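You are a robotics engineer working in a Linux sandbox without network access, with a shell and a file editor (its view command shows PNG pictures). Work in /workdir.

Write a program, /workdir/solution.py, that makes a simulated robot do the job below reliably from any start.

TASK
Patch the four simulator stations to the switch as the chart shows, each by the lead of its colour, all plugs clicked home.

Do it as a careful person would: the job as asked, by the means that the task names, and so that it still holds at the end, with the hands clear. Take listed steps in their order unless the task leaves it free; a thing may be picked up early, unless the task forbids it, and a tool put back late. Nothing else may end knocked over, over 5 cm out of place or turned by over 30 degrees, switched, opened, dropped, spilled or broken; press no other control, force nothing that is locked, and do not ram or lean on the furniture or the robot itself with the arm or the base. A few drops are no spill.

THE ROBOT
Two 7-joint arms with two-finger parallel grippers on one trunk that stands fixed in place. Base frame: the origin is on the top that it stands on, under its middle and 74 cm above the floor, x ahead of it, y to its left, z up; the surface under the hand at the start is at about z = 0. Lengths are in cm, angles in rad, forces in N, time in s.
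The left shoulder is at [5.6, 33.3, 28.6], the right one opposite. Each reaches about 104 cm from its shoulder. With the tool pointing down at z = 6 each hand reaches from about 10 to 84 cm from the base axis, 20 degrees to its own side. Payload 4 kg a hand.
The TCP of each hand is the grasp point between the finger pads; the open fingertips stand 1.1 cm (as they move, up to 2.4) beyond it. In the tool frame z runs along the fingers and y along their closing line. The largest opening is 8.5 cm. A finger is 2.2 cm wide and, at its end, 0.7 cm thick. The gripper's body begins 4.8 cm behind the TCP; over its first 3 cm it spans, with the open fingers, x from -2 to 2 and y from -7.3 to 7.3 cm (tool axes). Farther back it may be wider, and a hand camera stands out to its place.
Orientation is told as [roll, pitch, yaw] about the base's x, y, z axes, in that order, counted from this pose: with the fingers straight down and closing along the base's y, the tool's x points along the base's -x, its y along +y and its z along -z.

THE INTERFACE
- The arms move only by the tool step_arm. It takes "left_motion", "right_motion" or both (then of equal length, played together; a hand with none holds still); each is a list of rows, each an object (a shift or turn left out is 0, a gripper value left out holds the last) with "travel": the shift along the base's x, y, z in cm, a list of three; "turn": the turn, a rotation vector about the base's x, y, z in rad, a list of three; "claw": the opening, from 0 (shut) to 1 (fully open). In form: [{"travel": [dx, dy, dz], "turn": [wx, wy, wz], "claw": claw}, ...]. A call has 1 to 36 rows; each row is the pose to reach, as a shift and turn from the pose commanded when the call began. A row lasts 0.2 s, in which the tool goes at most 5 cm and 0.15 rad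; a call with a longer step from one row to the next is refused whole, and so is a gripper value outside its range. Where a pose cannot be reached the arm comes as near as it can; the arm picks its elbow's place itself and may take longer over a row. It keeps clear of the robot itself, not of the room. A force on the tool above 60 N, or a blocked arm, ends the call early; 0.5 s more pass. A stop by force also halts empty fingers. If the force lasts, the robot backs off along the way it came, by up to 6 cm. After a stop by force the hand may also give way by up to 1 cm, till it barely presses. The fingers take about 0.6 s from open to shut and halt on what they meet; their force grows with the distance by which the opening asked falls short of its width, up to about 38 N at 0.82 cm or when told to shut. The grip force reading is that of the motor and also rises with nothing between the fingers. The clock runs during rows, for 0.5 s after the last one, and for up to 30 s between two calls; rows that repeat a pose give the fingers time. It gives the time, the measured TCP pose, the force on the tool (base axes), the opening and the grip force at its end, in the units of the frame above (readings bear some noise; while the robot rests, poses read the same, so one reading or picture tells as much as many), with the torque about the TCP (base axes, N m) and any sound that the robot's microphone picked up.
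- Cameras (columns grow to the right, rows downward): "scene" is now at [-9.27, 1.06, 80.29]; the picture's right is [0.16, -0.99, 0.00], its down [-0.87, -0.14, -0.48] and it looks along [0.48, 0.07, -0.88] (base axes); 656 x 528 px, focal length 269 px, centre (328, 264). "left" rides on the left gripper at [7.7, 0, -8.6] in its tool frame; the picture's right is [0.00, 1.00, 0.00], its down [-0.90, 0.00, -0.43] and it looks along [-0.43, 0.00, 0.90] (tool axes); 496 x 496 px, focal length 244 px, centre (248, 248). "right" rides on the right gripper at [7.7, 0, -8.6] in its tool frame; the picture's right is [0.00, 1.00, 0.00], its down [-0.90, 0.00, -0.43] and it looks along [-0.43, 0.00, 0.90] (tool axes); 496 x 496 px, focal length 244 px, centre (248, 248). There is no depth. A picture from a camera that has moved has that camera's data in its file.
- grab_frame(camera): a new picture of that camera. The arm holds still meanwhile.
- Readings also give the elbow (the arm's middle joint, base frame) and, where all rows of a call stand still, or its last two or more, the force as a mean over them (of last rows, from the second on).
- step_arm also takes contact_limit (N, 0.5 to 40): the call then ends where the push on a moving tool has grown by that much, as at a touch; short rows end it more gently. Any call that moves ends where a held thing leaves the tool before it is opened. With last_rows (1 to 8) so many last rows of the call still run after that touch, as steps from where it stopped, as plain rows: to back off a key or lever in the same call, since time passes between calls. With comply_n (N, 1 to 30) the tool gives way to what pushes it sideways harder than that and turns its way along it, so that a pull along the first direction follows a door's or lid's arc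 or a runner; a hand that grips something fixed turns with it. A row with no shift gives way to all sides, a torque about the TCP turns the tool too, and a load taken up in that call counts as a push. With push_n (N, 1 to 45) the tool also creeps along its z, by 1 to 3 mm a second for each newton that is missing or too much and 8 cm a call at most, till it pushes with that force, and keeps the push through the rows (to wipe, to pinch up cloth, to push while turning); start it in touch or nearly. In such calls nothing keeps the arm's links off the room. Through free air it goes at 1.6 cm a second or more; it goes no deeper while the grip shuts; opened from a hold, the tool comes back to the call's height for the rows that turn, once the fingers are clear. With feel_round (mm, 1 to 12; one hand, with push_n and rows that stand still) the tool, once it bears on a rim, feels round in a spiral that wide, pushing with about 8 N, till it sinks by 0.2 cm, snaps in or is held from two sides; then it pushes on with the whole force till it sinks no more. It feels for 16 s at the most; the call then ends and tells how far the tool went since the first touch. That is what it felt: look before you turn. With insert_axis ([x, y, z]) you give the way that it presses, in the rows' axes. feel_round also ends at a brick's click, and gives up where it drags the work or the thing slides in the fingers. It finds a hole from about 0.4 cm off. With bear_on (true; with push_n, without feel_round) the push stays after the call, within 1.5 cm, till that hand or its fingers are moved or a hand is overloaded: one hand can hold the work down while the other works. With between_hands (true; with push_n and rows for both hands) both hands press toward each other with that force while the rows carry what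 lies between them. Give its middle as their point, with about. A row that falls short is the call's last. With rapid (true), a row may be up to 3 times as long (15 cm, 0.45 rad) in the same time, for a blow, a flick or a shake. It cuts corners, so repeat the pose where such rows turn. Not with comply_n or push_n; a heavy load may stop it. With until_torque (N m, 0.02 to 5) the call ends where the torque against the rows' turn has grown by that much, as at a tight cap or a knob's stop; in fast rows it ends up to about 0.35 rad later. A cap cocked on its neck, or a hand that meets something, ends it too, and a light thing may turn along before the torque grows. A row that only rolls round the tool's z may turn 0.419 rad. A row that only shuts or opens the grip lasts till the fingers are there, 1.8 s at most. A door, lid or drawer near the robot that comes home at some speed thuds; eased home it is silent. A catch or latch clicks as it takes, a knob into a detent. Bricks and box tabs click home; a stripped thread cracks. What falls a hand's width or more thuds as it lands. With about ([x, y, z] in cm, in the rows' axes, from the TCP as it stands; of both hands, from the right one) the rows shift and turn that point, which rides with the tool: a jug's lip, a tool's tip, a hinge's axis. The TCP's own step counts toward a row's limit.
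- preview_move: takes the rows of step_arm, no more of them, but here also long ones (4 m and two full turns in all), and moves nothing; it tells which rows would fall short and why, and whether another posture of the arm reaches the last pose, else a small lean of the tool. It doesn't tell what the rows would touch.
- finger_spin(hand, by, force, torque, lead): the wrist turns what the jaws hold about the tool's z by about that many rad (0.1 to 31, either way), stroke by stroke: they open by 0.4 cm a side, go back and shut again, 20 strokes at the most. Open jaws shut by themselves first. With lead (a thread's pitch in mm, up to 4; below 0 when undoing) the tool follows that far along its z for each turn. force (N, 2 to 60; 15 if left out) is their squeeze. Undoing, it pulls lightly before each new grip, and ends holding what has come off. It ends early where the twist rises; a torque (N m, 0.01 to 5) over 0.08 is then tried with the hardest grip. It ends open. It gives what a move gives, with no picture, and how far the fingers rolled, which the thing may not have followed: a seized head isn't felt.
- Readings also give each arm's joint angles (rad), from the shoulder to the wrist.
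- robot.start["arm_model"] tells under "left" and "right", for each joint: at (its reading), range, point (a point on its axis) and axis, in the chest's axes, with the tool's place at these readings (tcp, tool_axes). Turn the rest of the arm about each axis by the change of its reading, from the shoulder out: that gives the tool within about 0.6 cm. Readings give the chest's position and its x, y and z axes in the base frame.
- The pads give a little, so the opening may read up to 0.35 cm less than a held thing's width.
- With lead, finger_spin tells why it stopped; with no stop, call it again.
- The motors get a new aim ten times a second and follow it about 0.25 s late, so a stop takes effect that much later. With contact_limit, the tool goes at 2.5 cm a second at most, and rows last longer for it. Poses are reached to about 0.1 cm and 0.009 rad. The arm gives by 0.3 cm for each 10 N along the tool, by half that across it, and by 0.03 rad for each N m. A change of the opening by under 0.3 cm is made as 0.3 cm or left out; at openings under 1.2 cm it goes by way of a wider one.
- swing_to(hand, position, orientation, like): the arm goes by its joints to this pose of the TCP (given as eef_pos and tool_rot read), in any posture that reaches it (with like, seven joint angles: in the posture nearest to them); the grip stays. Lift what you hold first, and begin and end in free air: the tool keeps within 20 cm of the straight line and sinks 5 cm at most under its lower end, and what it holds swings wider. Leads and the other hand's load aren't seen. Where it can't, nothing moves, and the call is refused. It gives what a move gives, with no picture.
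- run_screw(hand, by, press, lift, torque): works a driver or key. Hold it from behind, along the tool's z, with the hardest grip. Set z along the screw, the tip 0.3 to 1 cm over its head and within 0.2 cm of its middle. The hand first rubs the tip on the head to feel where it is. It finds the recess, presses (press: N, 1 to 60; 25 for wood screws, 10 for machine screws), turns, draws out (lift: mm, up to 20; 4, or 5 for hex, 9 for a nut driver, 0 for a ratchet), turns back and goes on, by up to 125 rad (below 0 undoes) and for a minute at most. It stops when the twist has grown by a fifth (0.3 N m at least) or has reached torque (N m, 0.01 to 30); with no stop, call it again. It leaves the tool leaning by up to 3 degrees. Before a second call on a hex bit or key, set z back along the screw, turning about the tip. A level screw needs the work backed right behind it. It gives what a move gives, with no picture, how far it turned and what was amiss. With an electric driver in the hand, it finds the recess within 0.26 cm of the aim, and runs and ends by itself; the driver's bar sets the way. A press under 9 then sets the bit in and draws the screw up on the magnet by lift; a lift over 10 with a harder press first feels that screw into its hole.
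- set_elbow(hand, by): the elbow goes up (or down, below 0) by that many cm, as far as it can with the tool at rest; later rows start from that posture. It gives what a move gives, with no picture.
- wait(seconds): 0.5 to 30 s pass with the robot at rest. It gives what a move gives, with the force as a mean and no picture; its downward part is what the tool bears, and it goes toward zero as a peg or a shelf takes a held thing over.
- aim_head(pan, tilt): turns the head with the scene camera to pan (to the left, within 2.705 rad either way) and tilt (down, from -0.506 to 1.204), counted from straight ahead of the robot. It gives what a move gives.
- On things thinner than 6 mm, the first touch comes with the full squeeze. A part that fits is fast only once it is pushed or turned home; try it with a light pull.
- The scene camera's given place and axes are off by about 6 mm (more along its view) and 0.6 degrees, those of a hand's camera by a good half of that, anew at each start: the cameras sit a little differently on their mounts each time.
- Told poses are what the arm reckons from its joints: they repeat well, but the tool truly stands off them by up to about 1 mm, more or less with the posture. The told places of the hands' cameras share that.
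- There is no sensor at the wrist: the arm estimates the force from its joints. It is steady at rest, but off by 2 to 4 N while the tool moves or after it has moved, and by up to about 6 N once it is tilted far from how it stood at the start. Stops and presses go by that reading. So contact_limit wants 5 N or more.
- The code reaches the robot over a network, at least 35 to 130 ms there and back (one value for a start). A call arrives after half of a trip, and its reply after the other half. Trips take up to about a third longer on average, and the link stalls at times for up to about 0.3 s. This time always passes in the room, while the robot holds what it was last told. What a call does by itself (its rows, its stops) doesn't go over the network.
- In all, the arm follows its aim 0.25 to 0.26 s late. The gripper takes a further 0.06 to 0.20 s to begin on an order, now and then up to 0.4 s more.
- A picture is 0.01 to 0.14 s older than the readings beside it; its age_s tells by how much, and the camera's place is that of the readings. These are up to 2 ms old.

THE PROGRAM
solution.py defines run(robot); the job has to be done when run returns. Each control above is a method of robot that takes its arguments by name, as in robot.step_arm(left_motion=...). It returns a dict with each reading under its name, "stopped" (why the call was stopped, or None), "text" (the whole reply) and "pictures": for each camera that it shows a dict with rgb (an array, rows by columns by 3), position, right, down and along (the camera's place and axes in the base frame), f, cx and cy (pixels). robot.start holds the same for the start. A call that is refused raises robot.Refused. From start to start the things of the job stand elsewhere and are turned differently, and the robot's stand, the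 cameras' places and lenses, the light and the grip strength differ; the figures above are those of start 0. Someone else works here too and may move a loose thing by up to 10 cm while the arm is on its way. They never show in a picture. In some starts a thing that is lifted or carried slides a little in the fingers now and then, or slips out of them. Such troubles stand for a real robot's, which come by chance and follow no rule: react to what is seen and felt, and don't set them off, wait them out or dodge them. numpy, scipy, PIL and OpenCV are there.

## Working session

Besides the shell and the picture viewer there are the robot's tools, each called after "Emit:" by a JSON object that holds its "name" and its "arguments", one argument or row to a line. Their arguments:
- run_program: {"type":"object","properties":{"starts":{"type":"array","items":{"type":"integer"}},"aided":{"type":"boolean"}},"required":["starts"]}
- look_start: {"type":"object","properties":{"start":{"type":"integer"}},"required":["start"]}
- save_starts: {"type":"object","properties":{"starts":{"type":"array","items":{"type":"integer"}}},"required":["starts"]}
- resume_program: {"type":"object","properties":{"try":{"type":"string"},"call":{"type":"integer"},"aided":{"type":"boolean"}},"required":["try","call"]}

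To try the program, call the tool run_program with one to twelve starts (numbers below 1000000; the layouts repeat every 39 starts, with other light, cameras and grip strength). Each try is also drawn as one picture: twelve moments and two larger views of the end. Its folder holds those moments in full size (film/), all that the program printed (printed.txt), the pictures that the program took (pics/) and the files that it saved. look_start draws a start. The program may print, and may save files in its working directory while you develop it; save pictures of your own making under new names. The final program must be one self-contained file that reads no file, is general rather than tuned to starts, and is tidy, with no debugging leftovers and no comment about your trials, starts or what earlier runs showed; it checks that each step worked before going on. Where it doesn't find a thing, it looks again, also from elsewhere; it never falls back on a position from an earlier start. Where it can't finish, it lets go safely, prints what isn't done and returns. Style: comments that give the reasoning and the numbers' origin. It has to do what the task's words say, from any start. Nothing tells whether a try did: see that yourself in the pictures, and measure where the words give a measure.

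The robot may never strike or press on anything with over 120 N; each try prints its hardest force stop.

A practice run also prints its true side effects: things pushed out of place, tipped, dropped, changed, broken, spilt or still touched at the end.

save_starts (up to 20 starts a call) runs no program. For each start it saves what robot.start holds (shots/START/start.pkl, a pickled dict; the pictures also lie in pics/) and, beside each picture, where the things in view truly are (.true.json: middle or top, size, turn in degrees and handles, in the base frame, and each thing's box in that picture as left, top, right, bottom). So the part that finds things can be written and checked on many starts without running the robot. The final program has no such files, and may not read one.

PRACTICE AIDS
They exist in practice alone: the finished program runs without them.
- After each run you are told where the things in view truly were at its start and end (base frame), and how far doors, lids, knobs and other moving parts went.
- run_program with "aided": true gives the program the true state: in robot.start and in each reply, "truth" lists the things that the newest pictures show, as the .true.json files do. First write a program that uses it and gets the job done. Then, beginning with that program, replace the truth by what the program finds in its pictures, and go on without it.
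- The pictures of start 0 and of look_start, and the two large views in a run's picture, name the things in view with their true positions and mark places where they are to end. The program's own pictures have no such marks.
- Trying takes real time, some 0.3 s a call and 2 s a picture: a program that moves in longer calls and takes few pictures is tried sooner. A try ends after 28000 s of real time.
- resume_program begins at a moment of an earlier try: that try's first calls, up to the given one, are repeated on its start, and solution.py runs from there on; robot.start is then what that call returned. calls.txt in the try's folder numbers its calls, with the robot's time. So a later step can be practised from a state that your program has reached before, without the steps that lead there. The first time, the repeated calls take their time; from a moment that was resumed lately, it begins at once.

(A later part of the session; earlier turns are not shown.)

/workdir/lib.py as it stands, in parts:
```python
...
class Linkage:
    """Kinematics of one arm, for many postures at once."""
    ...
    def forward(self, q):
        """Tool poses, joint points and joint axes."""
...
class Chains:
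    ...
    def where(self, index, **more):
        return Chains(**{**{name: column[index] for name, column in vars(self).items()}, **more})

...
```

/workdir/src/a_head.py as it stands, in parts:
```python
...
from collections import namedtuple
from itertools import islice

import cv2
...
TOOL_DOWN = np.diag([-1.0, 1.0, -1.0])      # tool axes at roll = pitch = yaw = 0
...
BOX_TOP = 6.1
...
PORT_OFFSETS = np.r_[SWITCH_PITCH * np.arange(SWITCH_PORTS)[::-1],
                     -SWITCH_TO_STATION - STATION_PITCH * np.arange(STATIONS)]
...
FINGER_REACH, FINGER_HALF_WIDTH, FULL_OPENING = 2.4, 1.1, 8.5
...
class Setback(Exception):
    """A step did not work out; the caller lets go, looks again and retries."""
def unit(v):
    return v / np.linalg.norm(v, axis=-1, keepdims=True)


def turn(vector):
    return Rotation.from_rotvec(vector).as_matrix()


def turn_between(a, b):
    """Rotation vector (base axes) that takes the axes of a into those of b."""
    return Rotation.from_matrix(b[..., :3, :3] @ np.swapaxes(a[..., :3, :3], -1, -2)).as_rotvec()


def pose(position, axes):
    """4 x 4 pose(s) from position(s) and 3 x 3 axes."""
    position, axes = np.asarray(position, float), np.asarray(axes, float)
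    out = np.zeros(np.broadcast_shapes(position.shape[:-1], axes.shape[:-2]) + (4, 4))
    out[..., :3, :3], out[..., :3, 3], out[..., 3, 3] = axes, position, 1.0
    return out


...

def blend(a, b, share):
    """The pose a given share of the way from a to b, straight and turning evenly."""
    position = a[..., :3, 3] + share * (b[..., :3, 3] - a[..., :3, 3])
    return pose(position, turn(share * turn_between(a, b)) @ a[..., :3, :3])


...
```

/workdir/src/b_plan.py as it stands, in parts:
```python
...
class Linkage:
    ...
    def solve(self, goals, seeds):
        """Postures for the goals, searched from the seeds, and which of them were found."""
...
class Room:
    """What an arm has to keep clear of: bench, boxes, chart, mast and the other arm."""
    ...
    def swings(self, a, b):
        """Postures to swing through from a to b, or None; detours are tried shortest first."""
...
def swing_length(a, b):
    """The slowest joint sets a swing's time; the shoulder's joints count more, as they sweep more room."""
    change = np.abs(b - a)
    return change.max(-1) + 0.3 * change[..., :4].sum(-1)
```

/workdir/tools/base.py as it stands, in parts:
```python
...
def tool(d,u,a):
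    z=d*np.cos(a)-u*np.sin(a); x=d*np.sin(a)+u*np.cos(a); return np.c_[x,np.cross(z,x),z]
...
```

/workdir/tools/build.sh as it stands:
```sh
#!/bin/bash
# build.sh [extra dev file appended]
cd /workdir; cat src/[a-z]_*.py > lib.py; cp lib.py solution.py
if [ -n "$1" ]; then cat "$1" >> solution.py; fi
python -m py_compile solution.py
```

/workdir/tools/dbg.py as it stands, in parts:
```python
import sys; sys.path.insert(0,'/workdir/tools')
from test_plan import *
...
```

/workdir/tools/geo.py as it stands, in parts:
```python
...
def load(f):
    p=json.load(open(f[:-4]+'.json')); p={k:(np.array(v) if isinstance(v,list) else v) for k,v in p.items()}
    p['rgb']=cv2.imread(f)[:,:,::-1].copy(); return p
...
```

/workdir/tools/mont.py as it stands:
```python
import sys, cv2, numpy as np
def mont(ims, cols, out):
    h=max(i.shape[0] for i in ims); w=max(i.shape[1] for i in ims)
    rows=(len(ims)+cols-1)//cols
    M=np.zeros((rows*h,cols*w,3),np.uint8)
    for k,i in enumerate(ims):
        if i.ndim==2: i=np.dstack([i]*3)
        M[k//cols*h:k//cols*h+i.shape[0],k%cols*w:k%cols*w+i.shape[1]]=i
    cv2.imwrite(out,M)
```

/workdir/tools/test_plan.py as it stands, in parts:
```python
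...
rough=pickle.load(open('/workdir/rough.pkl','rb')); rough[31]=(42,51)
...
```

```bash
cd /workdir && cat > src/d_arm.py <<'E'

# ---------------------------------------------------------------- driving an arm

CAMERA_IN_TOOL = np.array([7.7, 0.0, -8.6])
PARKED = np.array([-1.6, 0.45, -1.0, 1.5, 0.4, 1.4, 2.3])   # elbow out, hand high beside the rail


class View:
    """A picture and the pose of its camera; a hand's picture also knows the hand's pose and opening."""

    def __init__(self, picture, mount=np.eye(4), tool=None, opening=None):
        axes = np.c_[picture["right"], picture["down"], picture["along"]]
        self.rgb = np.ascontiguousarray(picture["rgb"], np.uint8)
        self.told = pose(picture["position"], Rotation.from_matrix(axes).as_matrix())
        self.camera = self.told @ mount
        self.focal = picture["f"]
        self.centre = np.array([picture["cx"], picture["cy"]]) - 0.5
        self.tool, self.opening = tool, opening

    def project(self, points, camera=None):
        camera = self.camera if camera is None else camera
        local = (points - camera[:3, 3]) @ camera[:3, :3]
        return self.centre + self.focal * local[..., :2] / np.maximum(local[..., 2:], 0.1)

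    def rays(self, pixels):
        local = (np.asarray(pixels) - self.centre) / self.focal
        return unit(local @ self.camera[:3, :2].T + self.camera[:3, 2])

    def at_height(self, pixels, z):
        rays = self.rays(pixels)
        return self.camera[:3, 3] + rays * (z - self.camera[2, 3]) / np.minimum(rays[..., 2:], -1e-3)

    def scale_at(self, point):
        """Pixels to the cm."""
        return self.focal / max((point - self.camera[:3, 3]) @ self.camera[:3, 2], 0.1)

    def sample(self, points, image=None):
        """The picture's values at a grid of points; 0 outside it."""
        pixels = np.clip(self.project(points), -9, 2000).astype(np.float32)
        return cv2.remap(self.rgb if image is None else image, pixels[..., 0], pixels[..., 1], cv2.INTER_LINEAR)

    @cached_property
    def unhidden(self):
        """1 where the camera's own hand can't be in the way."""
        mask = np.ones(self.rgb.shape[:2], np.uint8)
        if self.tool is not None:
            gap = self.opening / 2
            tip = FINGER_REACH - 1.3 * (self.opening / FULL_OPENING) ** 2
            # Finger, its joint, the links and the palm, as boxes (low and high corner) in the tool's frame.
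            boxes = [((-1.2, gap, -2.5), (1.2, gap + 1.2, tip + 0.1)),
                     ((-1.4, gap + 0.1, -4.0), (1.5, gap + 3.2, tip - 4.1)),
                     ((-2.0, 0.6, -8.0), (2.0, 7.3, tip - 6.0))]
            for low, high in boxes + [((-2.2, -2.0, -8.0), (2.2, 2.0, -5.5))]:
                for side in (1, -1):
                    corners = np.array(list(product(*zip(low, high)))) * [1, side, 1]
                    pixels = self.project(placed(self.tool, corners))
                    cv2.fillConvexPoly(mask, cv2.convexHull(np.clip(pixels, -3000, 3000).astype(np.int32)), 0)
        return mask


class Arm:
    """One arm: its latest readings and its moves."""

    def __init__(self, robot, side):
        self.robot, self.side = robot, side
        self.linkage = Linkage(robot.start["arm_model"][side], np.array(robot.start["chest position"]))
        self.mount = np.eye(4)      # the camera's true pose in the frame of its told one
        self.rail = None            # the rail as this arm has measured it
        self.parked = False
        self.read(robot.start)

    def read(self, reply):
        axes = Rotation.from_euler("xyz", reply[self.side + "_tool_rot"]).as_matrix() @ TOOL_DOWN
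        self.tool = pose(reply[self.side + "_eef_pos"], axes)
        self.joints = np.array(reply[self.side + "_joint angles"])
        self.opening = reply[self.side + "_gripper_width"]
        self.force = np.array(reply[self.side + "_force"])
        return reply

    def play(self, rows, **options):
        try:
            return self.read(self.robot.step_arm(**{self.side + "_motion": rows}, **options))
        except self.robot.Refused as refusal:
            raise Setback(f"a move was refused: {refusal}") from None

    def rows_through(self, waypoints, pace):
        """Poses for successive rows: up to 3.2 cm and 0.12 rad apart, gathering and losing speed gently."""
        way = [self.tool, *waypoints]
        lengths = [max(np.linalg.norm(b[:3, 3] - a[:3, 3]) / 3.2, np.linalg.norm(turn_between(a, b)) / 0.12, 1e-6)
                   for a, b in zip(way, way[1:])]
        marks = np.r_[0, np.cumsum(lengths)]
        count = int(np.ceil(marks[-1] / pace)) + (2 if marks[-1] > 0.3 * pace else 0)
        speeds = np.minimum(np.minimum(np.arange(count) + 1, count - np.arange(count)), 3)
        poses = []
        for done in np.cumsum(speeds) / speeds.sum() * marks[-1]:
            leg = min(np.searchsorted(marks, done) - 1, len(lengths) - 1)
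            poses.append(blend(way[leg], way[leg + 1], (done - marks[leg]) / lengths[leg]))
        return poses

    def move(self, waypoints, pace=1.0, opening=None, **options):
        """Straight ways through the waypoints.  Gives False if a contact_limit ended the move."""
        self.parked = False
        poses = self.rows_through(waypoints, pace)
        claw = {} if opening is None else {"claw": opening / FULL_OPENING}
        for part in np.array_split(poses, (len(poses) - 1) // 22 + 1):     # under half a turn a call
            rows = [{"travel": list(p[:3, 3] - self.tool[:3, 3]), "turn": list(turn_between(self.tool, p)), **claw}
                    for p in part]
            stopped = self.play(rows, **options)["stopped"]
            if stopped and "contact_limit" in options:
                return False
            if stopped:
                raise Setback(f"the {self.side} arm was stopped: {stopped}")
            if not self.is_at(part[-1], 0.8, 0.08):
                raise Setback(f"the {self.side} arm fell short of its way")
        return True

    def is_at(self, goal, distance, angle):
        return (np.linalg.norm(goal[:3, 3] - self.tool[:3, 3]) < distance
                and np.linalg.norm(turn_between(self.tool, goal)) < angle)

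    def set_opening(self, opening):
        self.play([{"claw": opening / FULL_OPENING}])

    def swing(self, postures, goal=None):
        """By the joints through the postures, in pieces short enough to stay on the way that was checked."""
        self.parked = False
        start = self.joints
        for i, posture in enumerate(postures):
            count = int(np.abs(posture - start)[:6].max() / 1.0) + 1
            for k in range(1, count + 1):
                like = start + (posture - start) * k / count
                last = goal is not None and i == len(postures) - 1 and k == count
                target = goal if last else self.linkage.forward(like[None])[0][0]
                angles = Rotation.from_matrix(target[:3, :3] @ TOOL_DOWN).as_euler("xyz")
                try:
                    reply = self.read(self.robot.swing_to(hand=self.side, position=list(target[:3, 3]),
                                                          orientation=list(angles), like=list(like)))
                except self.robot.Refused as refusal:
                    raise Setback(f"a swing was refused: {refusal}") from None
                if reply["stopped"]:
                    raise Setback(f"the {self.side} arm was stopped: {reply['stopped']}")
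            start = posture

    def picture(self):
        reply = self.read(self.robot.grab_frame(camera=self.side))
        return View(reply["pictures"][self.side], self.mount, self.tool, self.opening)


def viewing_pose(target, distance, heading, tilt=(0.0, 0.0)):
    """A tool pose whose camera has the target 14 degrees off the fingers' line, where they never hide it."""
    axes = turn(np.r_[tilt, 0.0]) @ turn(heading * Z) @ TOOL_DOWN
    return pose(target - axes @ (CAMERA_IN_TOOL + distance * np.array([-0.24, 0.0, 0.97])), axes)
E
python - <<'E'
s=open('src/a_head.py').read()
s=s.replace("from itertools import islice\n","from functools import cached_property\nfrom itertools import islice, product\n")
s=s.replace("def blend(",'''def placed(frame, points):
    """Points given in a frame, in the base's axes."""
    return np.asarray(points, float) @ frame[:3, :3].T + frame[:3, 3]


def nudged(frame, change):
    """A pose shifted and turned in its own axes by six numbers."""
    return frame @ pose(change[:3], turn(change[3:]))


def blend(''')
open('src/a_head.py','w').write(s)
E
cat > src/e_rail.py <<'E'

# ---------------------------------------------------------------- seeing the rail and the chart

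PORT_HALF = np.array([0.45, 0.63])          # of a port's dark window: across the row, along it


def plane_grid(frame, forward, leftward, per_cm, height=0.0):
    """Points of a frame's x-y plane as seen from the robot: far rows first, left columns first."""
    xs = np.arange(forward[1], forward[0] - 1e-6, -1 / per_cm)
    ys = np.arange(leftward[1], leftward[0] - 1e-6, -1 / per_cm)
    return placed(frame, np.stack(np.broadcast_arrays(xs[:, None], ys, height), -1))


def grey(rgb):
    return rgb.astype(np.float32).mean(-1)


def port_points(rail):
    return placed(rail, [(0, y, BOX_TOP) for y in PORT_OFFSETS])


def glimpse_rail(view):
    """The rail to about 2 cm, from afar: a navy block with a row of white boxes on its right."""
    grid = plane_grid(np.eye(4), (15, 70), (-70, 80), 2, BOX_TOP)
    colours = view.sample(grid) / np.median(view.rgb.reshape(-1, 3), 0).clip(1)
    navy = np.clip((colours[..., 2] - colours[..., :2].max(-1)) / (colours.sum(-1) + 0.3), 0, 0.1) * 10
    block = ndimage.uniform_filter(navy, (18, 32))
    beside = np.roll(ndimage.uniform_filter(colours.min(-1), (12, 40)), -44, 1)
    score = block * np.clip(beside, 0, 1)
    best = np.unravel_index(score.argmax(), score.shape)
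    if score[best] < 0.25:
        return None
    # The block's front face shows too, so its middle lies about on the row of ports.
    return pose([grid[best][0], grid[best][1] - PORT_OFFSETS[2], 0], np.eye(3))


def _window_outline(shape, per_cm, middles):
    """A picture of the outlines of port windows with the given middles (row, column)."""
    rows, columns = np.indices(shape)
    outline = np.zeros(shape, np.float32)
    for row, column in middles:
        edge = np.maximum(np.abs(rows - row) / per_cm - PORT_HALF[0], np.abs(columns - column) / per_cm - PORT_HALF[1])
        outline += np.exp(-(edge / 0.11) ** 2)
    return outline


def _edges(view, grid, per_cm):
    """Edge strength; glare can make a window lighter than its box, but its edges stay."""
    image = np.log(view.sample(grid, grey(view.rgb)) + 25)
    edges = ndimage.gaussian_gradient_magnitude(image, 0.06 * per_cm)
    return (edges * ndimage.minimum_filter(view.sample(grid, view.unhidden), 7)).astype(np.float32)


def align_rail(view, rail):
    """The rail to a few mm, by the pattern of all its ports; None if that isn't seen."""
    per_cm, reach = 8, 5
    span = np.array([PORT_OFFSETS[-1] - 1.2, PORT_OFFSETS[0] + 1.2])
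    shape = plane_grid(rail, (-1, 1), span, per_cm).shape[:2]
    pattern = _window_outline(shape, per_cm, [(per_cm, (span[1] - y) * per_cm) for y in PORT_OFFSETS])
    best_score, best = 0.4, None
    for yaw in np.arange(-0.2, 0.21, 0.01):
        turned = rail @ pose([0, 0, 0], turn(yaw * Z))
        grid = plane_grid(turned, (-1 - reach, 1 + reach), span + [-reach, reach], per_cm, BOX_TOP)
        scores = cv2.matchTemplate(np.sqrt(_edges(view, grid, per_cm)), pattern, cv2.TM_CCOEFF_NORMED)
        _, score, _, (column, row) = cv2.minMaxLoc(scores)
        if score > best_score:
            best_score, best = score, turned @ pose([reach - row / per_cm, reach - column / per_cm, 0], np.eye(3))
    return best


def spot_ports(view, rail, reach):
    """{port: its middle in the picture} for the open ports seen within reach of where they should be."""
    per_cm, found = 25, {}
    pattern = _window_outline((41, 49), per_cm, [(20, 24)])
    for port, y in enumerate(PORT_OFFSETS):
        grid = plane_grid(rail, (-0.8 - reach, 0.8 + reach), (y - 0.96 - reach, y + 0.96 + reach), per_cm, BOX_TOP)
        scores = cv2.matchTemplate(_edges(view, grid, per_cm), pattern, cv2.TM_CCOEFF_NORMED)
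        _, score, _, (column, row) = cv2.minMaxLoc(scores)
        if score > 0.55:
            top = np.where(scores > score - 0.03, scores - score + 0.03, 0)
            row, column = ndimage.center_of_mass(top)
            found[port] = view.project(placed(rail, [reach - row / per_cm, y + reach - column / per_cm, BOX_TOP]))
    return found


def calibrate(views, rail):
    """The camera's mount and the rail's pose that explain the ports in all views; None if none does.

    The hand turns between the views, which tells a shifted camera from a shifted rail.
    """
    expected = np.array([0.4, 0.4, 0.4, 0.007, 0.007, 0.007])       # the mounts' stated scatter

    def unpack(x):
        return nudged(np.eye(4), x[:6]), rail @ pose([x[6], x[7], 0], turn(x[8] * Z))

    def misfit(x):
        mount, moved = unpack(x)
        points = port_points(moved)
        pixels = [view.project(points[port], view.told @ mount) - pixel for view, port, pixel in sightings]
        return np.r_[np.ravel(pixels) / 0.5, x[:6] / expected]

    for reach in (1.0, 0.32):
        sightings = [(view, port, pixel) for view in views for port, pixel in spot_ports(view, rail, reach).items()]
        if len(sightings) < 4 * len(views):
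            return None
        fit = least_squares(misfit, np.zeros(9), loss="soft_l1", x_scale=np.r_[expected, 0.4, 0.4, 0.01])
        mount, rail = unpack(fit.x)
        for view in views:
            view.camera = view.told @ mount
    return (mount, rail) if np.median(np.abs(fit.fun[:-6])) < 2 else None
E
cat src/[a-z]_*.py > lib.py; cat > tools/t4.py <<'E'
from dbg import *
for s in range(39):
    st=pickle.load(open(f'/workdir/shots/{s}/start.pkl','rb'))
    r=glimpse_rail(View(st['pictures']['scene'])); print(s,None if r is None else r[:2,3]+[0,6.8],np.array(rough[s]))
E
cd tools; python t4.py
```

```text
0 [40.5 16.5] [41. 17.]
1 [41.5 28. ] [41.5 28.5]
2 [36.  16.5] [36.25 17.25]
3 [37.5 18. ] [37.75 18.75]
4 [35.5 18. ] [36.  18.5]
5 [37. 17.] [37.5  17.75]
6 [36.  16.5] [36.25 17.25]
7 [35.5 17.5] [35.75 17.25]
8 [41.5 22. ] [41.75 22.5 ]
9 [43. 22.] [43. 23.]
10 [36.5 16. ] [36.5  16.75]
11 [36. 17.] [36.5  17.75]
12 [40.  17.5] [40. 18.]
13 [32.5 21. ] [32.75 22.25]
14 [42.5 22. ] [43.25 22.75]
15 [37.  17.5] [37.25 18.  ]
16 [36.5 17.5] [36.75 18.5 ]
17 [31.  22.5] [31.25 22.75]
18 [37. 17.] [37.5  17.75]
19 [40.5 18.5] [41.   19.25]
20 [39.  21.5] [39.   22.25]
21 [36.5 17.5] [37. 18.]
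22 [41.5 22. ] [41.75 22.25]
23 [40.5 23. ] [40.75 23.5 ]
24 [39. 17.] [40.  17.5]
25 [42. 17.] [42.5  17.75]
26 [41. 22.] [41.5  22.75]
27 [37.  17.5] [37.25 17.75]
28 [31.5 23.5] [31.75 23.5 ]
29 [41.5 22.5] [42. 23.]
30 [36.  18.5] [36.5 19.5]
31 [40.  49.5] [42 51]
32 [36.  17.5] [36.25 17.75]
33 [36.5 16.5] [37.25 17.5 ]
34 [40.5 17. ] [40.75 17.75]
35 [41.5 21. ] [41.75 21.75]
36 [40.  21.5] [40.25 22.25]
37 [36.  17.5] [36.25 18.  ]
38 [36.  17.5] [36.25 18.  ]
```

```bash
cd /workdir && cat > src/h_bench.py <<'E'

# ---------------------------------------------------------------- the job

class Bench:
    """What is known of the bench, and the moves through free air."""

    def __init__(self, robot):
        self.robot = robot
        self.arms = [Arm(robot, "right"), Arm(robot, "left")]
        self.rail = None
        self.chart_foot = 7.0       # from the row of ports; cautious until it is measured
        self.filled = {}            # port: colour of the lead that has clicked into it

    def other(self, arm):
        return self.arms[arm is self.arms[0]]

    def room(self, arm, other_joints=None):
        other = self.other(arm)
        return Room(self.rail if arm.rail is None else arm.rail, self.chart_foot, self.filled, arm.linkage,
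                    other.linkage, other.joints if other_joints is None else other_joints)

    def travel(self, arm, posture, goal=None):
        way = self.room(arm).swings(arm.joints, posture)
        if way is None:
            raise Setback(f"no free way for the {arm.side} arm")
        arm.swing(way, goal)

    def park(self, arm):
        """Out of the other arm's way, with the wrist left as it is if that is shorter."""
        if not arm.parked:
            flipped = PARKED * [1, 1, 1, 1, 1, -1, 1] - [0, 0, 0, 0, np.pi, 0, 0]
            options = np.array([PARKED, flipped, flipped + [0, 0, 0, 0, 5.6, 0, 0]])
            options[:, 6] = np.clip(arm.joints[6], -2.6, 2.6)
            self.travel(arm, options[np.argmin(swing_length(arm.joints, options))])
            arm.parked = True

    def best_reach(self, arm, goals, costs):
        """Of the poses, the one best reached high above everything: (cost, posture, pose), or None."""
        room = self.room(arm, PARKED)
        seeds = np.array([arm.joints, [0.3, 0.6, -0.3, 1.6, 0.2, 1.3, 2.0], [0.3, 0.6, -0.3, 1.6, 0.2, 1.3, -1.0]])
        goals, costs = np.repeat(goals, len(seeds), 0), np.repeat(costs, len(seeds))
        q, found = arm.linkage.solve(goals, np.resize(seeds, (len(goals), 7)))
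        slack = room.slack(q, aloft=True)
        costs = np.where(found & (slack > 0), costs + swing_length(arm.joints, q) - 0.3 * np.minimum(slack, 3), np.inf)
        best = np.argmin(costs)
        return (costs[best], q[best], goals[best]) if np.isfinite(costs[best]) else None

    def aim(self, arm, target, distance, headings, tilt=(0.0, 0.0)):
        """The best viewpoint on a target; the hand may lean by 20 degrees more to get there."""
        leans = [(0, 0), (0.35, 0), (-0.35, 0), (0, 0.35), (0, -0.35)]
        goals = [viewing_pose(target, distance, heading, np.add(tilt, lean)) for heading in headings for lean in leans]
        return self.best_reach(arm, np.array(goals), np.tile([0, 1, 1, 1, 1], len(headings)))

    def view_from(self, arm, viewpoint):
        self.park(self.other(arm))
        self.travel(arm, *viewpoint[1:])
        return arm.picture()

    def find_rail(self):
        """The rail's rough place, from the head; if it isn't seen, from other angles."""
        self.rail = glimpse_rail(View(self.robot.start["pictures"]["scene"]))
        for pan in (0.2, 0.7, -0.4):
            if self.rail is None:
                self.robot.aim_head(pan=pan, tilt=1.0)
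                self.rail = glimpse_rail(View(self.robot.grab_frame(camera="scene")["pictures"]["scene"]))
        if self.rail is None:
            raise Setback("the switch was not found")

    def survey(self, arm):
        """Measure the rail with this arm's camera, and that camera's mount with it; gives the views."""
        stations, middle, switch = placed(self.rail, [(0, y, BOX_TOP) for y in (-13, -5, 5)])
        for distance in (0, 3, 7):
            sights = [(middle, 25, (0, 0.2, -0.2)), (stations, 21, (0.75, 0.6)), (switch, 21, (-0.75, -0.6))]
            views = []
            for target, far, headings in sights:
                viewpoint = (self.aim(arm, target, far + distance, headings)
                             or self.aim(arm, middle, far + distance + 4, headings))
                if viewpoint:
                    views.append(self.view_from(arm, viewpoint))
            rail = align_rail(views[0], self.rail) if len(views) > 1 else None
            found = rail is not None and calibrate(views, rail)
            if found:
                arm.mount, arm.rail = found
                self.rail = arm.rail
                return views
        raise Setback(f"the {arm.side} camera could not measure the ports")
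E
cat > tools/dev_gather.py <<'E'

import pickle,time
def run(robot):
    np.set_printoptions(precision=3,suppress=True,linewidth=200)
    LOG=[]
    pic=Arm.picture
    def picture(self):
        v=pic(self); LOG.append((self.side,v)); return v
    Arm.picture=picture
    b=Bench(robot); b.find_rail()
    T=robot.start.get('truth',[])
    try:
      for arm in (b.arms if b.rail[1,3]<30 else b.arms[::-1]):
        try:
            b.survey(arm)
            print(arm.side,'mount',arm.mount[:3,3],Rotation.from_matrix(arm.mount[:3,:3]).as_rotvec(),'rail',arm.rail[:3,3],arm.rail[1,0],len(LOG))
        except Setback as e: print('SETBACK',e)
        if len(LOG)<=3:
            for y in (-13,3):
                vp=b.aim(arm,placed(b.rail,[12,y,9]),33,(0,.2,-.2),(0,-0.2)); print('chart',vp is not None)
                if vp: b.view_from(arm,vp)
        for x,y in ((-12,3),(-15,-12)):
            vp=b.aim(arm,placed(b.rail,[x,y,0]),25,np.arange(-3,3,.5))
            if vp: b.view_from(arm,vp)
    finally:
        pickle.dump([(s,dict(rgb=v.rgb,told=v.told,camera=v.camera,focal=v.focal,centre=v.centre,tool=v.tool,opening=v.opening)) for s,v in LOG],open('views.pkl','wb'))
E
tools/build.sh tools/dev_gather.py
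```

```text
(no output)
```

Emit:
{"name": "run_program", "arguments": {
  "starts": [1,13,31,18],
  "aided": true
}}

```text
start 1: the program crashed; ended at 8 s after 4 calls; force stops 0; side effects: none; picture: runs/009_start1/film.png
truly, at the start (base frame, cm): red patch lead middle [30.7, 37.8, 0.4]; red network plug middle [30.1, 24.8, 0.7], turned -173.0 degrees; red network plug middle [34.0, 23.9, 0.7], turned -171.0 degrees; yellow patch lead middle [31.5, 3.0, 0.3]; yellow network plug middle [29.5, 16.6, 0.7], turned -1.0 degrees; yellow network plug middle [33.7, 16.6, 0.7], turned -1.0 degrees; green patch lead middle [26.1, 44.9, 0.3]; green network plug middle [23.7, 31.4, 0.7], turned -180.0 degrees; green network plug middle [27.8, 31.5, 0.7], turned 174.0 degrees; purple patch lead middle [31.0, -12.6, 0.3]; purple network plug middle [23.8, -1.0, 0.7], turned 23.0 degrees; purple network plug middle [27.7, 0.7, 0.7], turned 24.0 degrees; patch chart middle [59.6, 17.9, 13.3], turned -90.0 degrees; orange cloth middle [34.7, -30.3, 1.9], its own corners [[27.6, -24.1, 2.8], [32.4, -30.0, 0.1], [30.6, -36.3, 0.1], [41.6, -23.2, 0.1]], 27% lying open
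truly, at the end (base frame, cm): red patch lead middle [30.7, 37.8, 0.4]; red network plug middle [30.1, 24.8, 0.7], turned -173.0 degrees; red network plug middle [34.0, 23.9, 0.7], turned -171.0 degrees; yellow patch lead middle [31.5, 3.0, 0.3]; yellow network plug middle [29.5, 16.6, 0.7], turned -1.0 degrees; yellow network plug middle [33.7, 16.6, 0.7], turned -1.0 degrees; green patch lead middle [26.1, 44.9, 0.3]; green network plug middle [23.7, 31.4, 0.7], turned -180.0 degrees; green network plug middle [27.8, 31.5, 0.7], turned 174.0 degrees; purple patch lead middle [31.0, -12.6, 0.3]; purple network plug middle [23.8, -1.0, 0.7], turned 23.0 degrees; purple network plug middle [27.7, 0.7, 0.7], turned 24.0 degrees; patch chart middle [59.6, 17.9, 13.3], turned -90.0 degrees
Traceback (most recent call last):
  File "solution.py", line 894, in run
    b.survey(arm)
    ~~~~~~~~^^^^^
  File "solution.py", line 872, in survey
    views.append(self.view_from(arm, viewpoint))
                 ~~~~~~~~~~~~~~^^^^^^^^^^^^^^^^
  File "solution.py", line 850, in view_from
    return arm.picture()
           ~~~~~~~~~~~^^
  File "solution.py", line 887, in picture
    v=pic(self); LOG.append((self.side,v)); return v
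  File "solution.py", line 676, in picture
    reply = self.read(self.robot.grab_frame(camera=self.side))
  File "solution.py", line 604, in read
    axes = Rotation.from_euler("xyz", reply[self.side + "_tool_rot"]).as_matrix() @ TOOL_DOWN
                                      ~~~~~^^^^^^^^^^^^^^^^^^^^^^^^^
KeyError: 'right_tool_rot'

start 13: the program crashed; ended at 8 s after 4 calls; force stops 0; side effects: none; picture: runs/009_start13/film.png
truly, at the start (base frame, cm): red patch lead middle [23.9, 26.5, 0.4]; red network plug middle [21.5, 12.7, 0.7], turned 175.0 degrees; red network plug middle [25.7, 13.4, 0.7], turned 178.0 degrees; yellow patch lead middle [21.1, -12.3, 0.3]; yellow network plug middle [18.5, 1.2, 0.7], turned 2.0 degrees; yellow network plug middle [22.7, 1.4, 0.7], turned 2.0 degrees; green patch lead middle [18.7, 27.0, 0.3]; green network plug middle [10.5, 16.2, 0.7], turned 152.0 degrees; green network plug middle [14.1, 14.0, 0.7], turned 158.0 degrees; purple patch lead middle [16.1, -7.0, 0.4]; purple network plug middle [8.4, 4.3, 0.7], turned 25.0 degrees; purple network plug middle [12.2, 6.1, 0.7], turned 25.0 degrees; patch chart middle [51.4, 5.9, 13.3], turned -88.0 degrees
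truly, at the end (base frame, cm): red patch lead middle [23.9, 26.5, 0.4]; red network plug middle [21.5, 12.7, 0.7], turned 175.0 degrees; red network plug middle [25.7, 13.4, 0.7], turned 178.0 degrees; yellow patch lead middle [21.1, -12.3, 0.3]; yellow network plug middle [18.5, 1.2, 0.7], turned 2.0 degrees; yellow network plug middle [22.7, 1.4, 0.7], turned 2.0 degrees; green patch lead middle [18.7, 27.0, 0.3]; green network plug middle [10.5, 16.2, 0.7], turned 152.0 degrees; green network plug middle [14.1, 14.0, 0.7], turned 158.0 degrees; purple patch lead middle [16.1, -7.0, 0.4]; purple network plug middle [8.4, 4.3, 0.7], turned 25.0 degrees; purple network plug middle [12.2, 6.1, 0.7], turned 25.0 degrees; patch chart middle [51.4, 5.9, 13.3], turned -88.0 degrees
Traceback (most recent call last):
  File "solution.py", line 894, in run
    b.survey(arm)
    ~~~~~~~~^^^^^
  File "solution.py", line 872, in survey
    views.append(self.view_from(arm, viewpoint))
                 ~~~~~~~~~~~~~~^^^^^^^^^^^^^^^^
  File "solution.py", line 850, in view_from
    return arm.picture()
           ~~~~~~~~~~~^^
  File "solution.py", line 887, in picture
    v=pic(self); LOG.append((self.side,v)); return v
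  File "solution.py", line 676, in picture
    reply = self.read(self.robot.grab_frame(camera=self.side))
  File "solution.py", line 604, in read
    axes = Rotation.from_euler("xyz", reply[self.side + "_tool_rot"]).as_matrix() @ TOOL_DOWN
                                      ~~~~~^^^^^^^^^^^^^^^^^^^^^^^^^
KeyError: 'right_tool_rot'

start 31: the program crashed; ended at 11 s after 5 calls; force stops 0; side effects: none; picture: runs/009_start31/film.png
truly, at the start (base frame, cm): red patch lead middle [31.3, 58.6, 0.3]; red network plug middle [30.9, 44.9, 0.7], turned -173.0 degrees; red network plug middle [35.1, 45.5, 0.7], turned -173.0 degrees; yellow patch lead middle [31.7, 15.9, 0.3]; yellow network plug middle [31.2, 29.6, 0.7], turned -6.0 degrees; yellow network plug middle [35.3, 29.1, 0.7], turned -7.0 degrees; green patch lead middle [14.6, 58.4, 0.3]; green network plug middle [22.4, 47.1, 0.7], turned -154.0 degrees; purple patch lead middle [20.1, 19.5, 0.3]; purple network plug middle [20.5, 33.2, 0.7], turned -11.0 degrees; purple network plug middle [24.6, 32.4, 0.7], turned -11.0 degrees; orange cloth middle [34.7, -5.3, 1.9], its own corners [[27.6, 0.9, 2.8], [32.4, -5.0, 0.1], [30.6, -11.3, 0.1], [41.6, 1.8, 0.1]], 27% lying open; small spray bottle middle [36.6, -22.0, 5.0], turned -90.0 degrees; swab tube middle [43.3, -22.0, 4.0], turned -90.0 degrees; lens brush middle [29.9, -22.0, 4.8], turned -90.0 degrees; air duster can middle [23.3, -22.0, 5.0], turned -90.0 degrees
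truly, at the end (base frame, cm): red patch lead middle [31.3, 58.6, 0.3]; red network plug middle [30.9, 44.9, 0.7], turned -173.0 degrees; red network plug middle [35.1, 45.5, 0.7], turned -173.0 degrees; yellow patch lead middle [31.7, 15.9, 0.3]; yellow network plug middle [31.2, 29.6, 0.7], turned -6.0 degrees; yellow network plug middle [35.3, 29.1, 0.7], turned -7.0 degrees; green patch lead middle [14.6, 58.4, 0.3]; green network plug middle [22.4, 47.1, 0.7], turned -154.0 degrees; purple patch lead middle [20.1, 19.5, 0.3]; purple network plug middle [20.5, 33.2, 0.7], turned -11.0 degrees; purple network plug middle [24.6, 32.4, 0.7], turned -11.0 degrees; patch chart middle [61.6, 31.0, 13.3], turned -87.0 degrees; yellow stop collar middle [44.1, -64.3, 0.5], turned -90.0 degrees; teal caddy middle [33.4, -37.5, 1.4], turned -90.0 degrees
Traceback (most recent call last):
  File "solution.py", line 894, in run
    b.survey(arm)
    ~~~~~~~~^^^^^
  File "solution.py", line 872, in survey
    views.append(self.view_from(arm, viewpoint))
                 ~~~~~~~~~~~~~~^^^^^^^^^^^^^^^^
  File "solution.py", line 850, in view_from
    return arm.picture()
           ~~~~~~~~~~~^^
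  File "solution.py", line 887, in picture
    v=pic(self); LOG.append((self.side,v)); return v
  File "solution.py", line 676, in picture
    reply = self.read(self.robot.grab_frame(camera=self.side))
  File "solution.py", line 604, in read
    axes = Rotation.from_euler("xyz", reply[self.side + "_tool_rot"]).as_matrix() @ TOOL_DOWN
                                      ~~~~~^^^^^^^^^^^^^^^^^^^^^^^^^
KeyError: 'left_tool_rot'

start 18: the program crashed; ended at 5 s after 3 calls; force stops 0; side effects: none; picture: runs/009_start18/film.png
truly, at the start (base frame, cm): red patch lead middle [23.7, 29.5, 0.4]; red network plug middle [24.6, 15.8, 0.7], turned -170.0 degrees; red network plug middle [28.7, 16.7, 0.7], turned -163.0 degrees; yellow patch lead middle [28.4, -10.9, 0.3]; yellow network plug middle [25.6, 2.5, 0.7], turned 3.0 degrees; yellow network plug middle [29.8, 2.7, 0.7], turned 3.0 degrees; green patch lead middle [17.7, 28.2, 0.3]; green network plug middle [14.4, 15.0, 0.7], turned 174.0 degrees; green network plug middle [18.6, 14.6, 0.7], turned -180.0 degrees; purple patch lead middle [10.3, -7.6, 0.3]; purple network plug middle [14.8, 5.3, 0.7], turned -28.0 degrees; purple network plug middle [18.5, 3.3, 0.7], turned -28.0 degrees; patch chart middle [56.3, 2.0, 13.3], turned -88.0 degrees
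truly, at the end (base frame, cm): red patch lead middle [23.7, 29.5, 0.4]; red network plug middle [24.6, 15.8, 0.7], turned -170.0 degrees; red network plug middle [28.7, 16.7, 0.7], turned -163.0 degrees; yellow patch lead middle [28.4, -10.9, 0.3]; yellow network plug middle [25.6, 2.5, 0.7], turned 3.0 degrees; yellow network plug middle [29.8, 2.7, 0.7], turned 3.0 degrees; green patch lead middle [17.7, 28.2, 0.3]; green network plug middle [14.4, 15.0, 0.7], turned 174.0 degrees; green network plug middle [18.6, 14.6, 0.7], turned -180.0 degrees; purple patch lead middle [10.3, -7.6, 0.3]; purple network plug middle [14.8, 5.3, 0.7], turned -28.0 degrees; purple network plug middle [18.5, 3.3, 0.7], turned -28.0 degrees; patch chart middle [56.3, 2.0, 13.3], turned -88.0 degrees
Traceback (most recent call last):
  File "solution.py", line 894, in run
    b.survey(arm)
    ~~~~~~~~^^^^^
  File "solution.py", line 872, in survey
    views.append(self.view_from(arm, viewpoint))
                 ~~~~~~~~~~~~~~^^^^^^^^^^^^^^^^
  File "solution.py", line 850, in view_from
    return arm.picture()
           ~~~~~~~~~~~^^
  File "solution.py", line 887, in picture
    v=pic(self); LOG.append((self.side,v)); return v
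  File "solution.py", line 676, in picture
    reply = self.read(self.robot.grab_frame(camera=self.side))
  File "solution.py", line 604, in read
    axes = Rotation.from_euler("xyz", reply[self.side + "_tool_rot"]).as_matrix() @ TOOL_DOWN
                                      ~~~~~^^^^^^^^^^^^^^^^^^^^^^^^^
KeyError: 'right_tool_rot'
```

```bash
cd /workdir && python - <<'E'
s=open('src/d_arm.py').read()
s=s.replace("""        reply = self.read(self.robot.grab_frame(camera=self.side))
        return View(reply["pictures"][self.side], self.mount, self.tool, self.opening)""","""        return View(self.robot.grab_frame(camera=self.side)["pictures"][self.side], self.mount, self.tool, self.opening)""")
open('src/d_arm.py','w').write(s)
E
tools/build.sh tools/dev_gather.py
```

```text
(no output)
```

Emit:
{"name": "run_program", "arguments": {
  "starts": [1,13,31,18],
  "aided": true
}}

```text
start 1: the program ran to its end; ended at 62 s after 31 calls; force stops 0; side effects: none; picture: runs/010_start1/film.png
truly, at the start (base frame, cm): red patch lead middle [30.7, 37.8, 0.4]; red network plug middle [30.1, 24.8, 0.7], turned -173.0 degrees; red network plug middle [34.0, 23.9, 0.7], turned -171.0 degrees; yellow patch lead middle [31.5, 3.0, 0.3]; yellow network plug middle [29.5, 16.6, 0.7], turned -1.0 degrees; yellow network plug middle [33.7, 16.6, 0.7], turned -1.0 degrees; green patch lead middle [26.1, 44.9, 0.3]; green network plug middle [23.7, 31.4, 0.7], turned -180.0 degrees; green network plug middle [27.8, 31.5, 0.7], turned 174.0 degrees; purple patch lead middle [31.0, -12.6, 0.3]; purple network plug middle [23.8, -1.0, 0.7], turned 23.0 degrees; purple network plug middle [27.7, 0.7, 0.7], turned 24.0 degrees; patch chart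 middle [59.6, 17.9, 13.3], turned -90.0 degrees; orange cloth middle [34.7, -30.3, 1.9], its own corners [[27.6, -24.1, 2.8], [32.4, -30.0, 0.1], [30.6, -36.3, 0.1], [41.6, -23.2, 0.1]], 27% lying open
truly, at the end (base frame, cm): red patch lead middle [30.7, 37.8, 0.4]; red network plug middle [30.1, 24.8, 0.7], turned -173.0 degrees; red network plug middle [34.0, 23.9, 0.7], turned -171.0 degrees; yellow patch lead middle [31.5, 3.0, 0.3]; yellow network plug middle [29.5, 16.6, 0.7], turned -1.0 degrees; yellow network plug middle [33.7, 16.6, 0.7], turned -1.0 degrees; green patch lead middle [26.1, 44.9, 0.3]; green network plug middle [23.7, 31.4, 0.7], turned -180.0 degrees; green network plug middle [27.8, 31.5, 0.7], turned 174.0 degrees; purple patch lead middle [31.0, -12.6, 0.3]; purple network plug middle [23.8, -1.0, 0.7], turned 23.0 degrees; purple network plug middle [27.7, 0.7, 0.7], turned 24.0 degrees; teal caddy middle [33.4, -62.5, 1.4], turned -90.0 degrees; lens brush middle [29.9, -47.0, 4.8], turned -90.0 degrees; patch chart middle [59.6, 17.9, 13.3], turned -90.0 degrees; air duster can middle [23.3, -47.0, 5.0], turned -90.0 degrees
right mount [ 0.256  0.223 -0.487] [ 0.001 -0.006 -0.002] rail [41.828 20.903  0.   ] 0.005102029857601928 3
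chart True
chart True
left mount [0.098 0.006 0.069] [-0.    -0.008  0.001] rail [41.818 20.951  0.   ] 0.0026981896840723853 10

start 13: the program ran to its end; ended at 59 s after 31 calls; force stops 0; side effects: none; picture: runs/010_start13/film.png
truly, at the start (base frame, cm): red patch lead middle [23.9, 26.5, 0.4]; red network plug middle [21.5, 12.7, 0.7], turned 175.0 degrees; red network plug middle [25.7, 13.4, 0.7], turned 178.0 degrees; yellow patch lead middle [21.1, -12.3, 0.3]; yellow network plug middle [18.5, 1.2, 0.7], turned 2.0 degrees; yellow network plug middle [22.7, 1.4, 0.7], turned 2.0 degrees; green patch lead middle [18.7, 27.0, 0.3]; green network plug middle [10.5, 16.2, 0.7], turned 152.0 degrees; green network plug middle [14.1, 14.0, 0.7], turned 158.0 degrees; purple patch lead middle [16.1, -7.0, 0.4]; purple network plug middle [8.4, 4.3, 0.7], turned 25.0 degrees; purple network plug middle [12.2, 6.1, 0.7], turned 25.0 degrees; patch chart middle [51.4, 5.9, 13.3], turned -88.0 degrees
truly, at the end (base frame, cm): red patch lead middle [23.9, 26.5, 0.4]; red network plug middle [21.5, 12.7, 0.7], turned 175.0 degrees; red network plug middle [25.7, 13.4, 0.7], turned 178.0 degrees; yellow patch lead middle [21.1, -12.3, 0.3]; yellow network plug middle [18.5, 1.2, 0.7], turned 2.0 degrees; yellow network plug middle [22.7, 1.4, 0.7], turned 2.0 degrees; green patch lead middle [18.7, 27.0, 0.3]; green network plug middle [10.5, 16.2, 0.7], turned 152.0 degrees; green network plug middle [14.1, 14.0, 0.7], turned 158.0 degrees; purple patch lead middle [16.1, -7.0, 0.4]; purple network plug middle [8.4, 4.3, 0.7], turned 25.0 degrees; purple network plug middle [12.2, 6.1, 0.7], turned 25.0 degrees; teal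 caddy middle [23.4, -67.5, 1.4], turned -90.0 degrees; swab tube middle [33.3, -52.0, 4.0], turned -90.0 degrees; small spray bottle middle [26.6, -52.0, 5.0], turned -90.0 degrees; lens brush middle [19.9, -52.0, 4.8], turned -90.0 degrees
right mount [-0.185  0.198 -0.174] [-0.002  0.004  0.002] rail [31.795 15.802  0.   ] 0.00037540982254073187 3
chart True
chart True
left mount [ 0.15  -0.241  0.33 ] [-0.001  0.003  0.   ] rail [31.939 15.894  0.   ] -0.004213127304438161 10

start 31: the program ran to its end; ended at 128 s after 51 calls; force stops 0; side effects: none; picture: runs/010_start31/film.png
truly, at the start (base frame, cm): red patch lead middle [31.3, 58.6, 0.3]; red network plug middle [30.9, 44.9, 0.7], turned -173.0 degrees; red network plug middle [35.1, 45.5, 0.7], turned -173.0 degrees; yellow patch lead middle [31.7, 15.9, 0.3]; yellow network plug middle [31.2, 29.6, 0.7], turned -6.0 degrees; yellow network plug middle [35.3, 29.1, 0.7], turned -7.0 degrees; green patch lead middle [14.6, 58.4, 0.3]; green network plug middle [22.4, 47.1, 0.7], turned -154.0 degrees; purple patch lead middle [20.1, 19.5, 0.3]; purple network plug middle [20.5, 33.2, 0.7], turned -11.0 degrees; purple network plug middle [24.6, 32.4, 0.7], turned -11.0 degrees; orange cloth middle [34.7, -5.3, 1.9], its own corners [[27.6, 0.9, 2.8], [32.4, -5.0, 0.1], [30.6, -11.3, 0.1], [41.6, 1.8, 0.1]], 27% lying open; small spray bottle middle [36.6, -22.0, 5.0], turned -90.0 degrees; swab tube middle [43.3, -22.0, 4.0], turned -90.0 degrees; lens brush middle [29.9, -22.0, 4.8], turned -90.0 degrees; air duster can middle [23.3, -22.0, 5.0], turned -90.0 degrees
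truly, at the end (base frame, cm): red patch lead middle [31.3, 58.6, 0.3]; red network plug middle [30.9, 44.9, 0.7], turned -173.0 degrees; red network plug middle [35.1, 45.5, 0.7], turned -173.0 degrees; yellow patch lead middle [31.7, 15.9, 0.3]; yellow network plug middle [31.2, 29.6, 0.7], turned -6.0 degrees; yellow network plug middle [35.3, 29.1, 0.7], turned -7.0 degrees; green patch lead middle [14.6, 58.4, 0.3]; green network plug middle [18.7, 45.3, 0.7], turned -154.0 degrees; green network plug middle [22.4, 47.1, 0.7], turned -154.0 degrees; purple patch lead middle [20.1, 19.5, 0.3]; purple network plug middle [20.5, 33.2, 0.7], turned -11.0 degrees; purple network plug middle [24.6, 32.4, 0.7], turned -11.0 degrees; patch chart middle [61.6, 31.0, 13.3], turned -87.0 degrees; orange cloth middle [34.7, -5.3, 1.9], its own corners [[27.6, 0.9, 2.8], [32.4, -5.0, 0.1], [30.6, -11.3, 0.1], [41.6, 1.8, 0.1]], 27% lying open
SETBACK the left camera could not measure the ports
SETBACK the right camera could not measure the ports

start 18: the program ran to its end; ended at 48 s after 29 calls; force stops 0; side effects: none; picture: runs/010_start18/film.png
truly, at the start (base frame, cm): red patch lead middle [23.7, 29.5, 0.4]; red network plug middle [24.6, 15.8, 0.7], turned -170.0 degrees; red network plug middle [28.7, 16.7, 0.7], turned -163.0 degrees; yellow patch lead middle [28.4, -10.9, 0.3]; yellow network plug middle [25.6, 2.5, 0.7], turned 3.0 degrees; yellow network plug middle [29.8, 2.7, 0.7], turned 3.0 degrees; green patch lead middle [17.7, 28.2, 0.3]; green network plug middle [14.4, 15.0, 0.7], turned 174.0 degrees; green network plug middle [18.6, 14.6, 0.7], turned -180.0 degrees; purple patch lead middle [10.3, -7.6, 0.3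]; purple network plug middle [14.8, 5.3, 0.7], turned -28.0 degrees; purple network plug middle [18.5, 3.3, 0.7], turned -28.0 degrees; patch chart middle [56.3, 2.0, 13.3], turned -88.0 degrees
truly, at the end (base frame, cm): red patch lead middle [23.7, 29.5, 0.4]; red network plug middle [24.6, 15.8, 0.7], turned -170.0 degrees; red network plug middle [28.7, 16.7, 0.7], turned -163.0 degrees; yellow patch lead middle [28.4, -10.9, 0.3]; yellow network plug middle [25.6, 2.5, 0.7], turned 3.0 degrees; yellow network plug middle [29.8, 2.7, 0.7], turned 3.0 degrees; green patch lead middle [17.7, 28.2, 0.3]; green network plug middle [14.4, 15.0, 0.7], turned 174.0 degrees; green network plug middle [18.6, 14.6, 0.7], turned -180.0 degrees; purple patch lead middle [10.3, -7.6, 0.3]; purple network plug middle [14.8, 5.3, 0.7], turned -28.0 degrees; purple network plug middle [18.5, 3.3, 0.7], turned -28.0 degrees; small spray bottle middle [31.6, -57.0, 5.0], turned -90.0 degrees; lens brush middle [24.9, -57.0, 4.8], turned -90.0 degrees; swab tube middle [38.3, -57.0, 4.0], turned -90.0 degrees; teal caddy middle [28.4, -72.5, 1.4], turned -90.0 degrees
right mount [0.078 0.303 0.193] [ 0.004 -0.006 -0.001] rail [36.799 11.018  0.   ] -0.0046817103436578794 3
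chart True
chart True
left mount [ 0.025 -0.035  0.629] [ 0.008 -0.003 -0.001] rail [36.805 11.005  0.   ] 0.0004875888233732632 10
```

```bash
cd /workdir; ls -la --time-style=full-iso runs/010*/ | grep -E "printed|calls|views"; tail -n 30 runs/010*/printed.txt
```

```text
-rw-r--r--  1 agent agent     600 1970-01-01 00:00:00.000000000 +0000 calls.txt
-rw-r--r--  1 agent agent     238 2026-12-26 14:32:35.713726379 +0000 printed.txt
-rw-r--r--  1 agent agent 8864155 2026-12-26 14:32:40.677726561 +0000 views.pkl
-rw-r--r--  1 agent agent     600 1970-01-01 00:00:00.000000000 +0000 calls.txt
-rw-r--r--  1 agent agent     243 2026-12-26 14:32:37.381726440 +0000 printed.txt
-rw-r--r--  1 agent agent 8864155 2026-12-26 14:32:42.470646366 +0000 views.pkl
-rw-r--r--  1 agent agent     561 1970-01-01 00:00:00.000000000 +0000 calls.txt
-rw-r--r--  1 agent agent     240 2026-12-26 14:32:26.749726051 +0000 printed.txt
-rw-r--r--  1 agent agent 8864155 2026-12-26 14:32:31.885726239 +0000 views.pkl
-rw-r--r--  1 agent agent     1023 1970-01-01 00:00:00.000000000 +0000 calls.txt
-rw-r--r--  1 agent agent      105 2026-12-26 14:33:19.325727973 +0000 printed.txt
-rw-r--r--  1 agent agent 16250805 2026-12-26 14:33:23.281728118 +0000 views.pkl
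==> runs/010_start1/printed.txt <==
right mount [ 0.256  0.223 -0.487] [ 0.001 -0.006 -0.002] rail [41.828 20.903  0.   ] 0.005102029857601928 3
chart True
chart True
left mount [0.098 0.006 0.069] [-0.    -0.008  0.001] rail [41.818 20.951  0.   ] 0.0026981896840723853 10

==> runs/010_start13/printed.txt <==
right mount [-0.185  0.198 -0.174] [-0.002  0.004  0.002] rail [31.795 15.802  0.   ] 0.00037540982254073187 3
chart True
chart True
left mount [ 0.15  -0.241  0.33 ] [-0.001  0.003  0.   ] rail [31.939 15.894  0.   ] -0.004213127304438161 10

==> runs/010_start18/printed.txt <==
right mount [0.078 0.303 0.193] [ 0.004 -0.006 -0.001] rail [36.799 11.018  0.   ] -0.0046817103436578794 3
chart True
chart True
left mount [ 0.025 -0.035  0.629] [ 0.008 -0.003 -0.001] rail [36.805 11.005  0.   ] 0.0004875888233732632 10

==> runs/010_start31/printed.txt <==
SETBACK the left camera could not measure the ports
SETBACK the right camera could not measure the ports
```

```bash
cd /workdir
cat > tools/vw.py <<'E'
import sys,pickle,glob; sys.path.insert(0,'/workdir'); sys.path.insert(0,'/workdir/tools')
from lib import *
from mont import mont
np.set_printoptions(precision=2,suppress=True,linewidth=200)
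def views(run):
    out=[]
    for s,d in pickle.load(open(f'/workdir/runs/{run}/views.pkl','rb')):
        v=View.__new__(View); v.__dict__.update(d); v.side=s; out.append(v)
    return out
def bgr(v): return v.rgb[:,:,::-1].copy()
def edge(im,mask,col=(0,255,0)):
    c,_=cv2.findContours(mask.astype(np.uint8),cv2.RETR_LIST,cv2.CHAIN_APPROX_NONE); cv2.drawContours(im,c,-1,col,1); return im
E
python - <<'E'
import sys; sys.path.insert(0,'tools')
from vw import *
V=views('010_start31'); print(len(V))
ims=[edge(bgr(v),v.unhidden) for v in V[:3]+V[9:12]+views('010_start1')[:6]]
mont([cv2.resize(i,None,fx=.85,fy=.85,interpolation=cv2.INTER_AREA) for i in ims],4,'v/a.png')
E
```

```text
22
```

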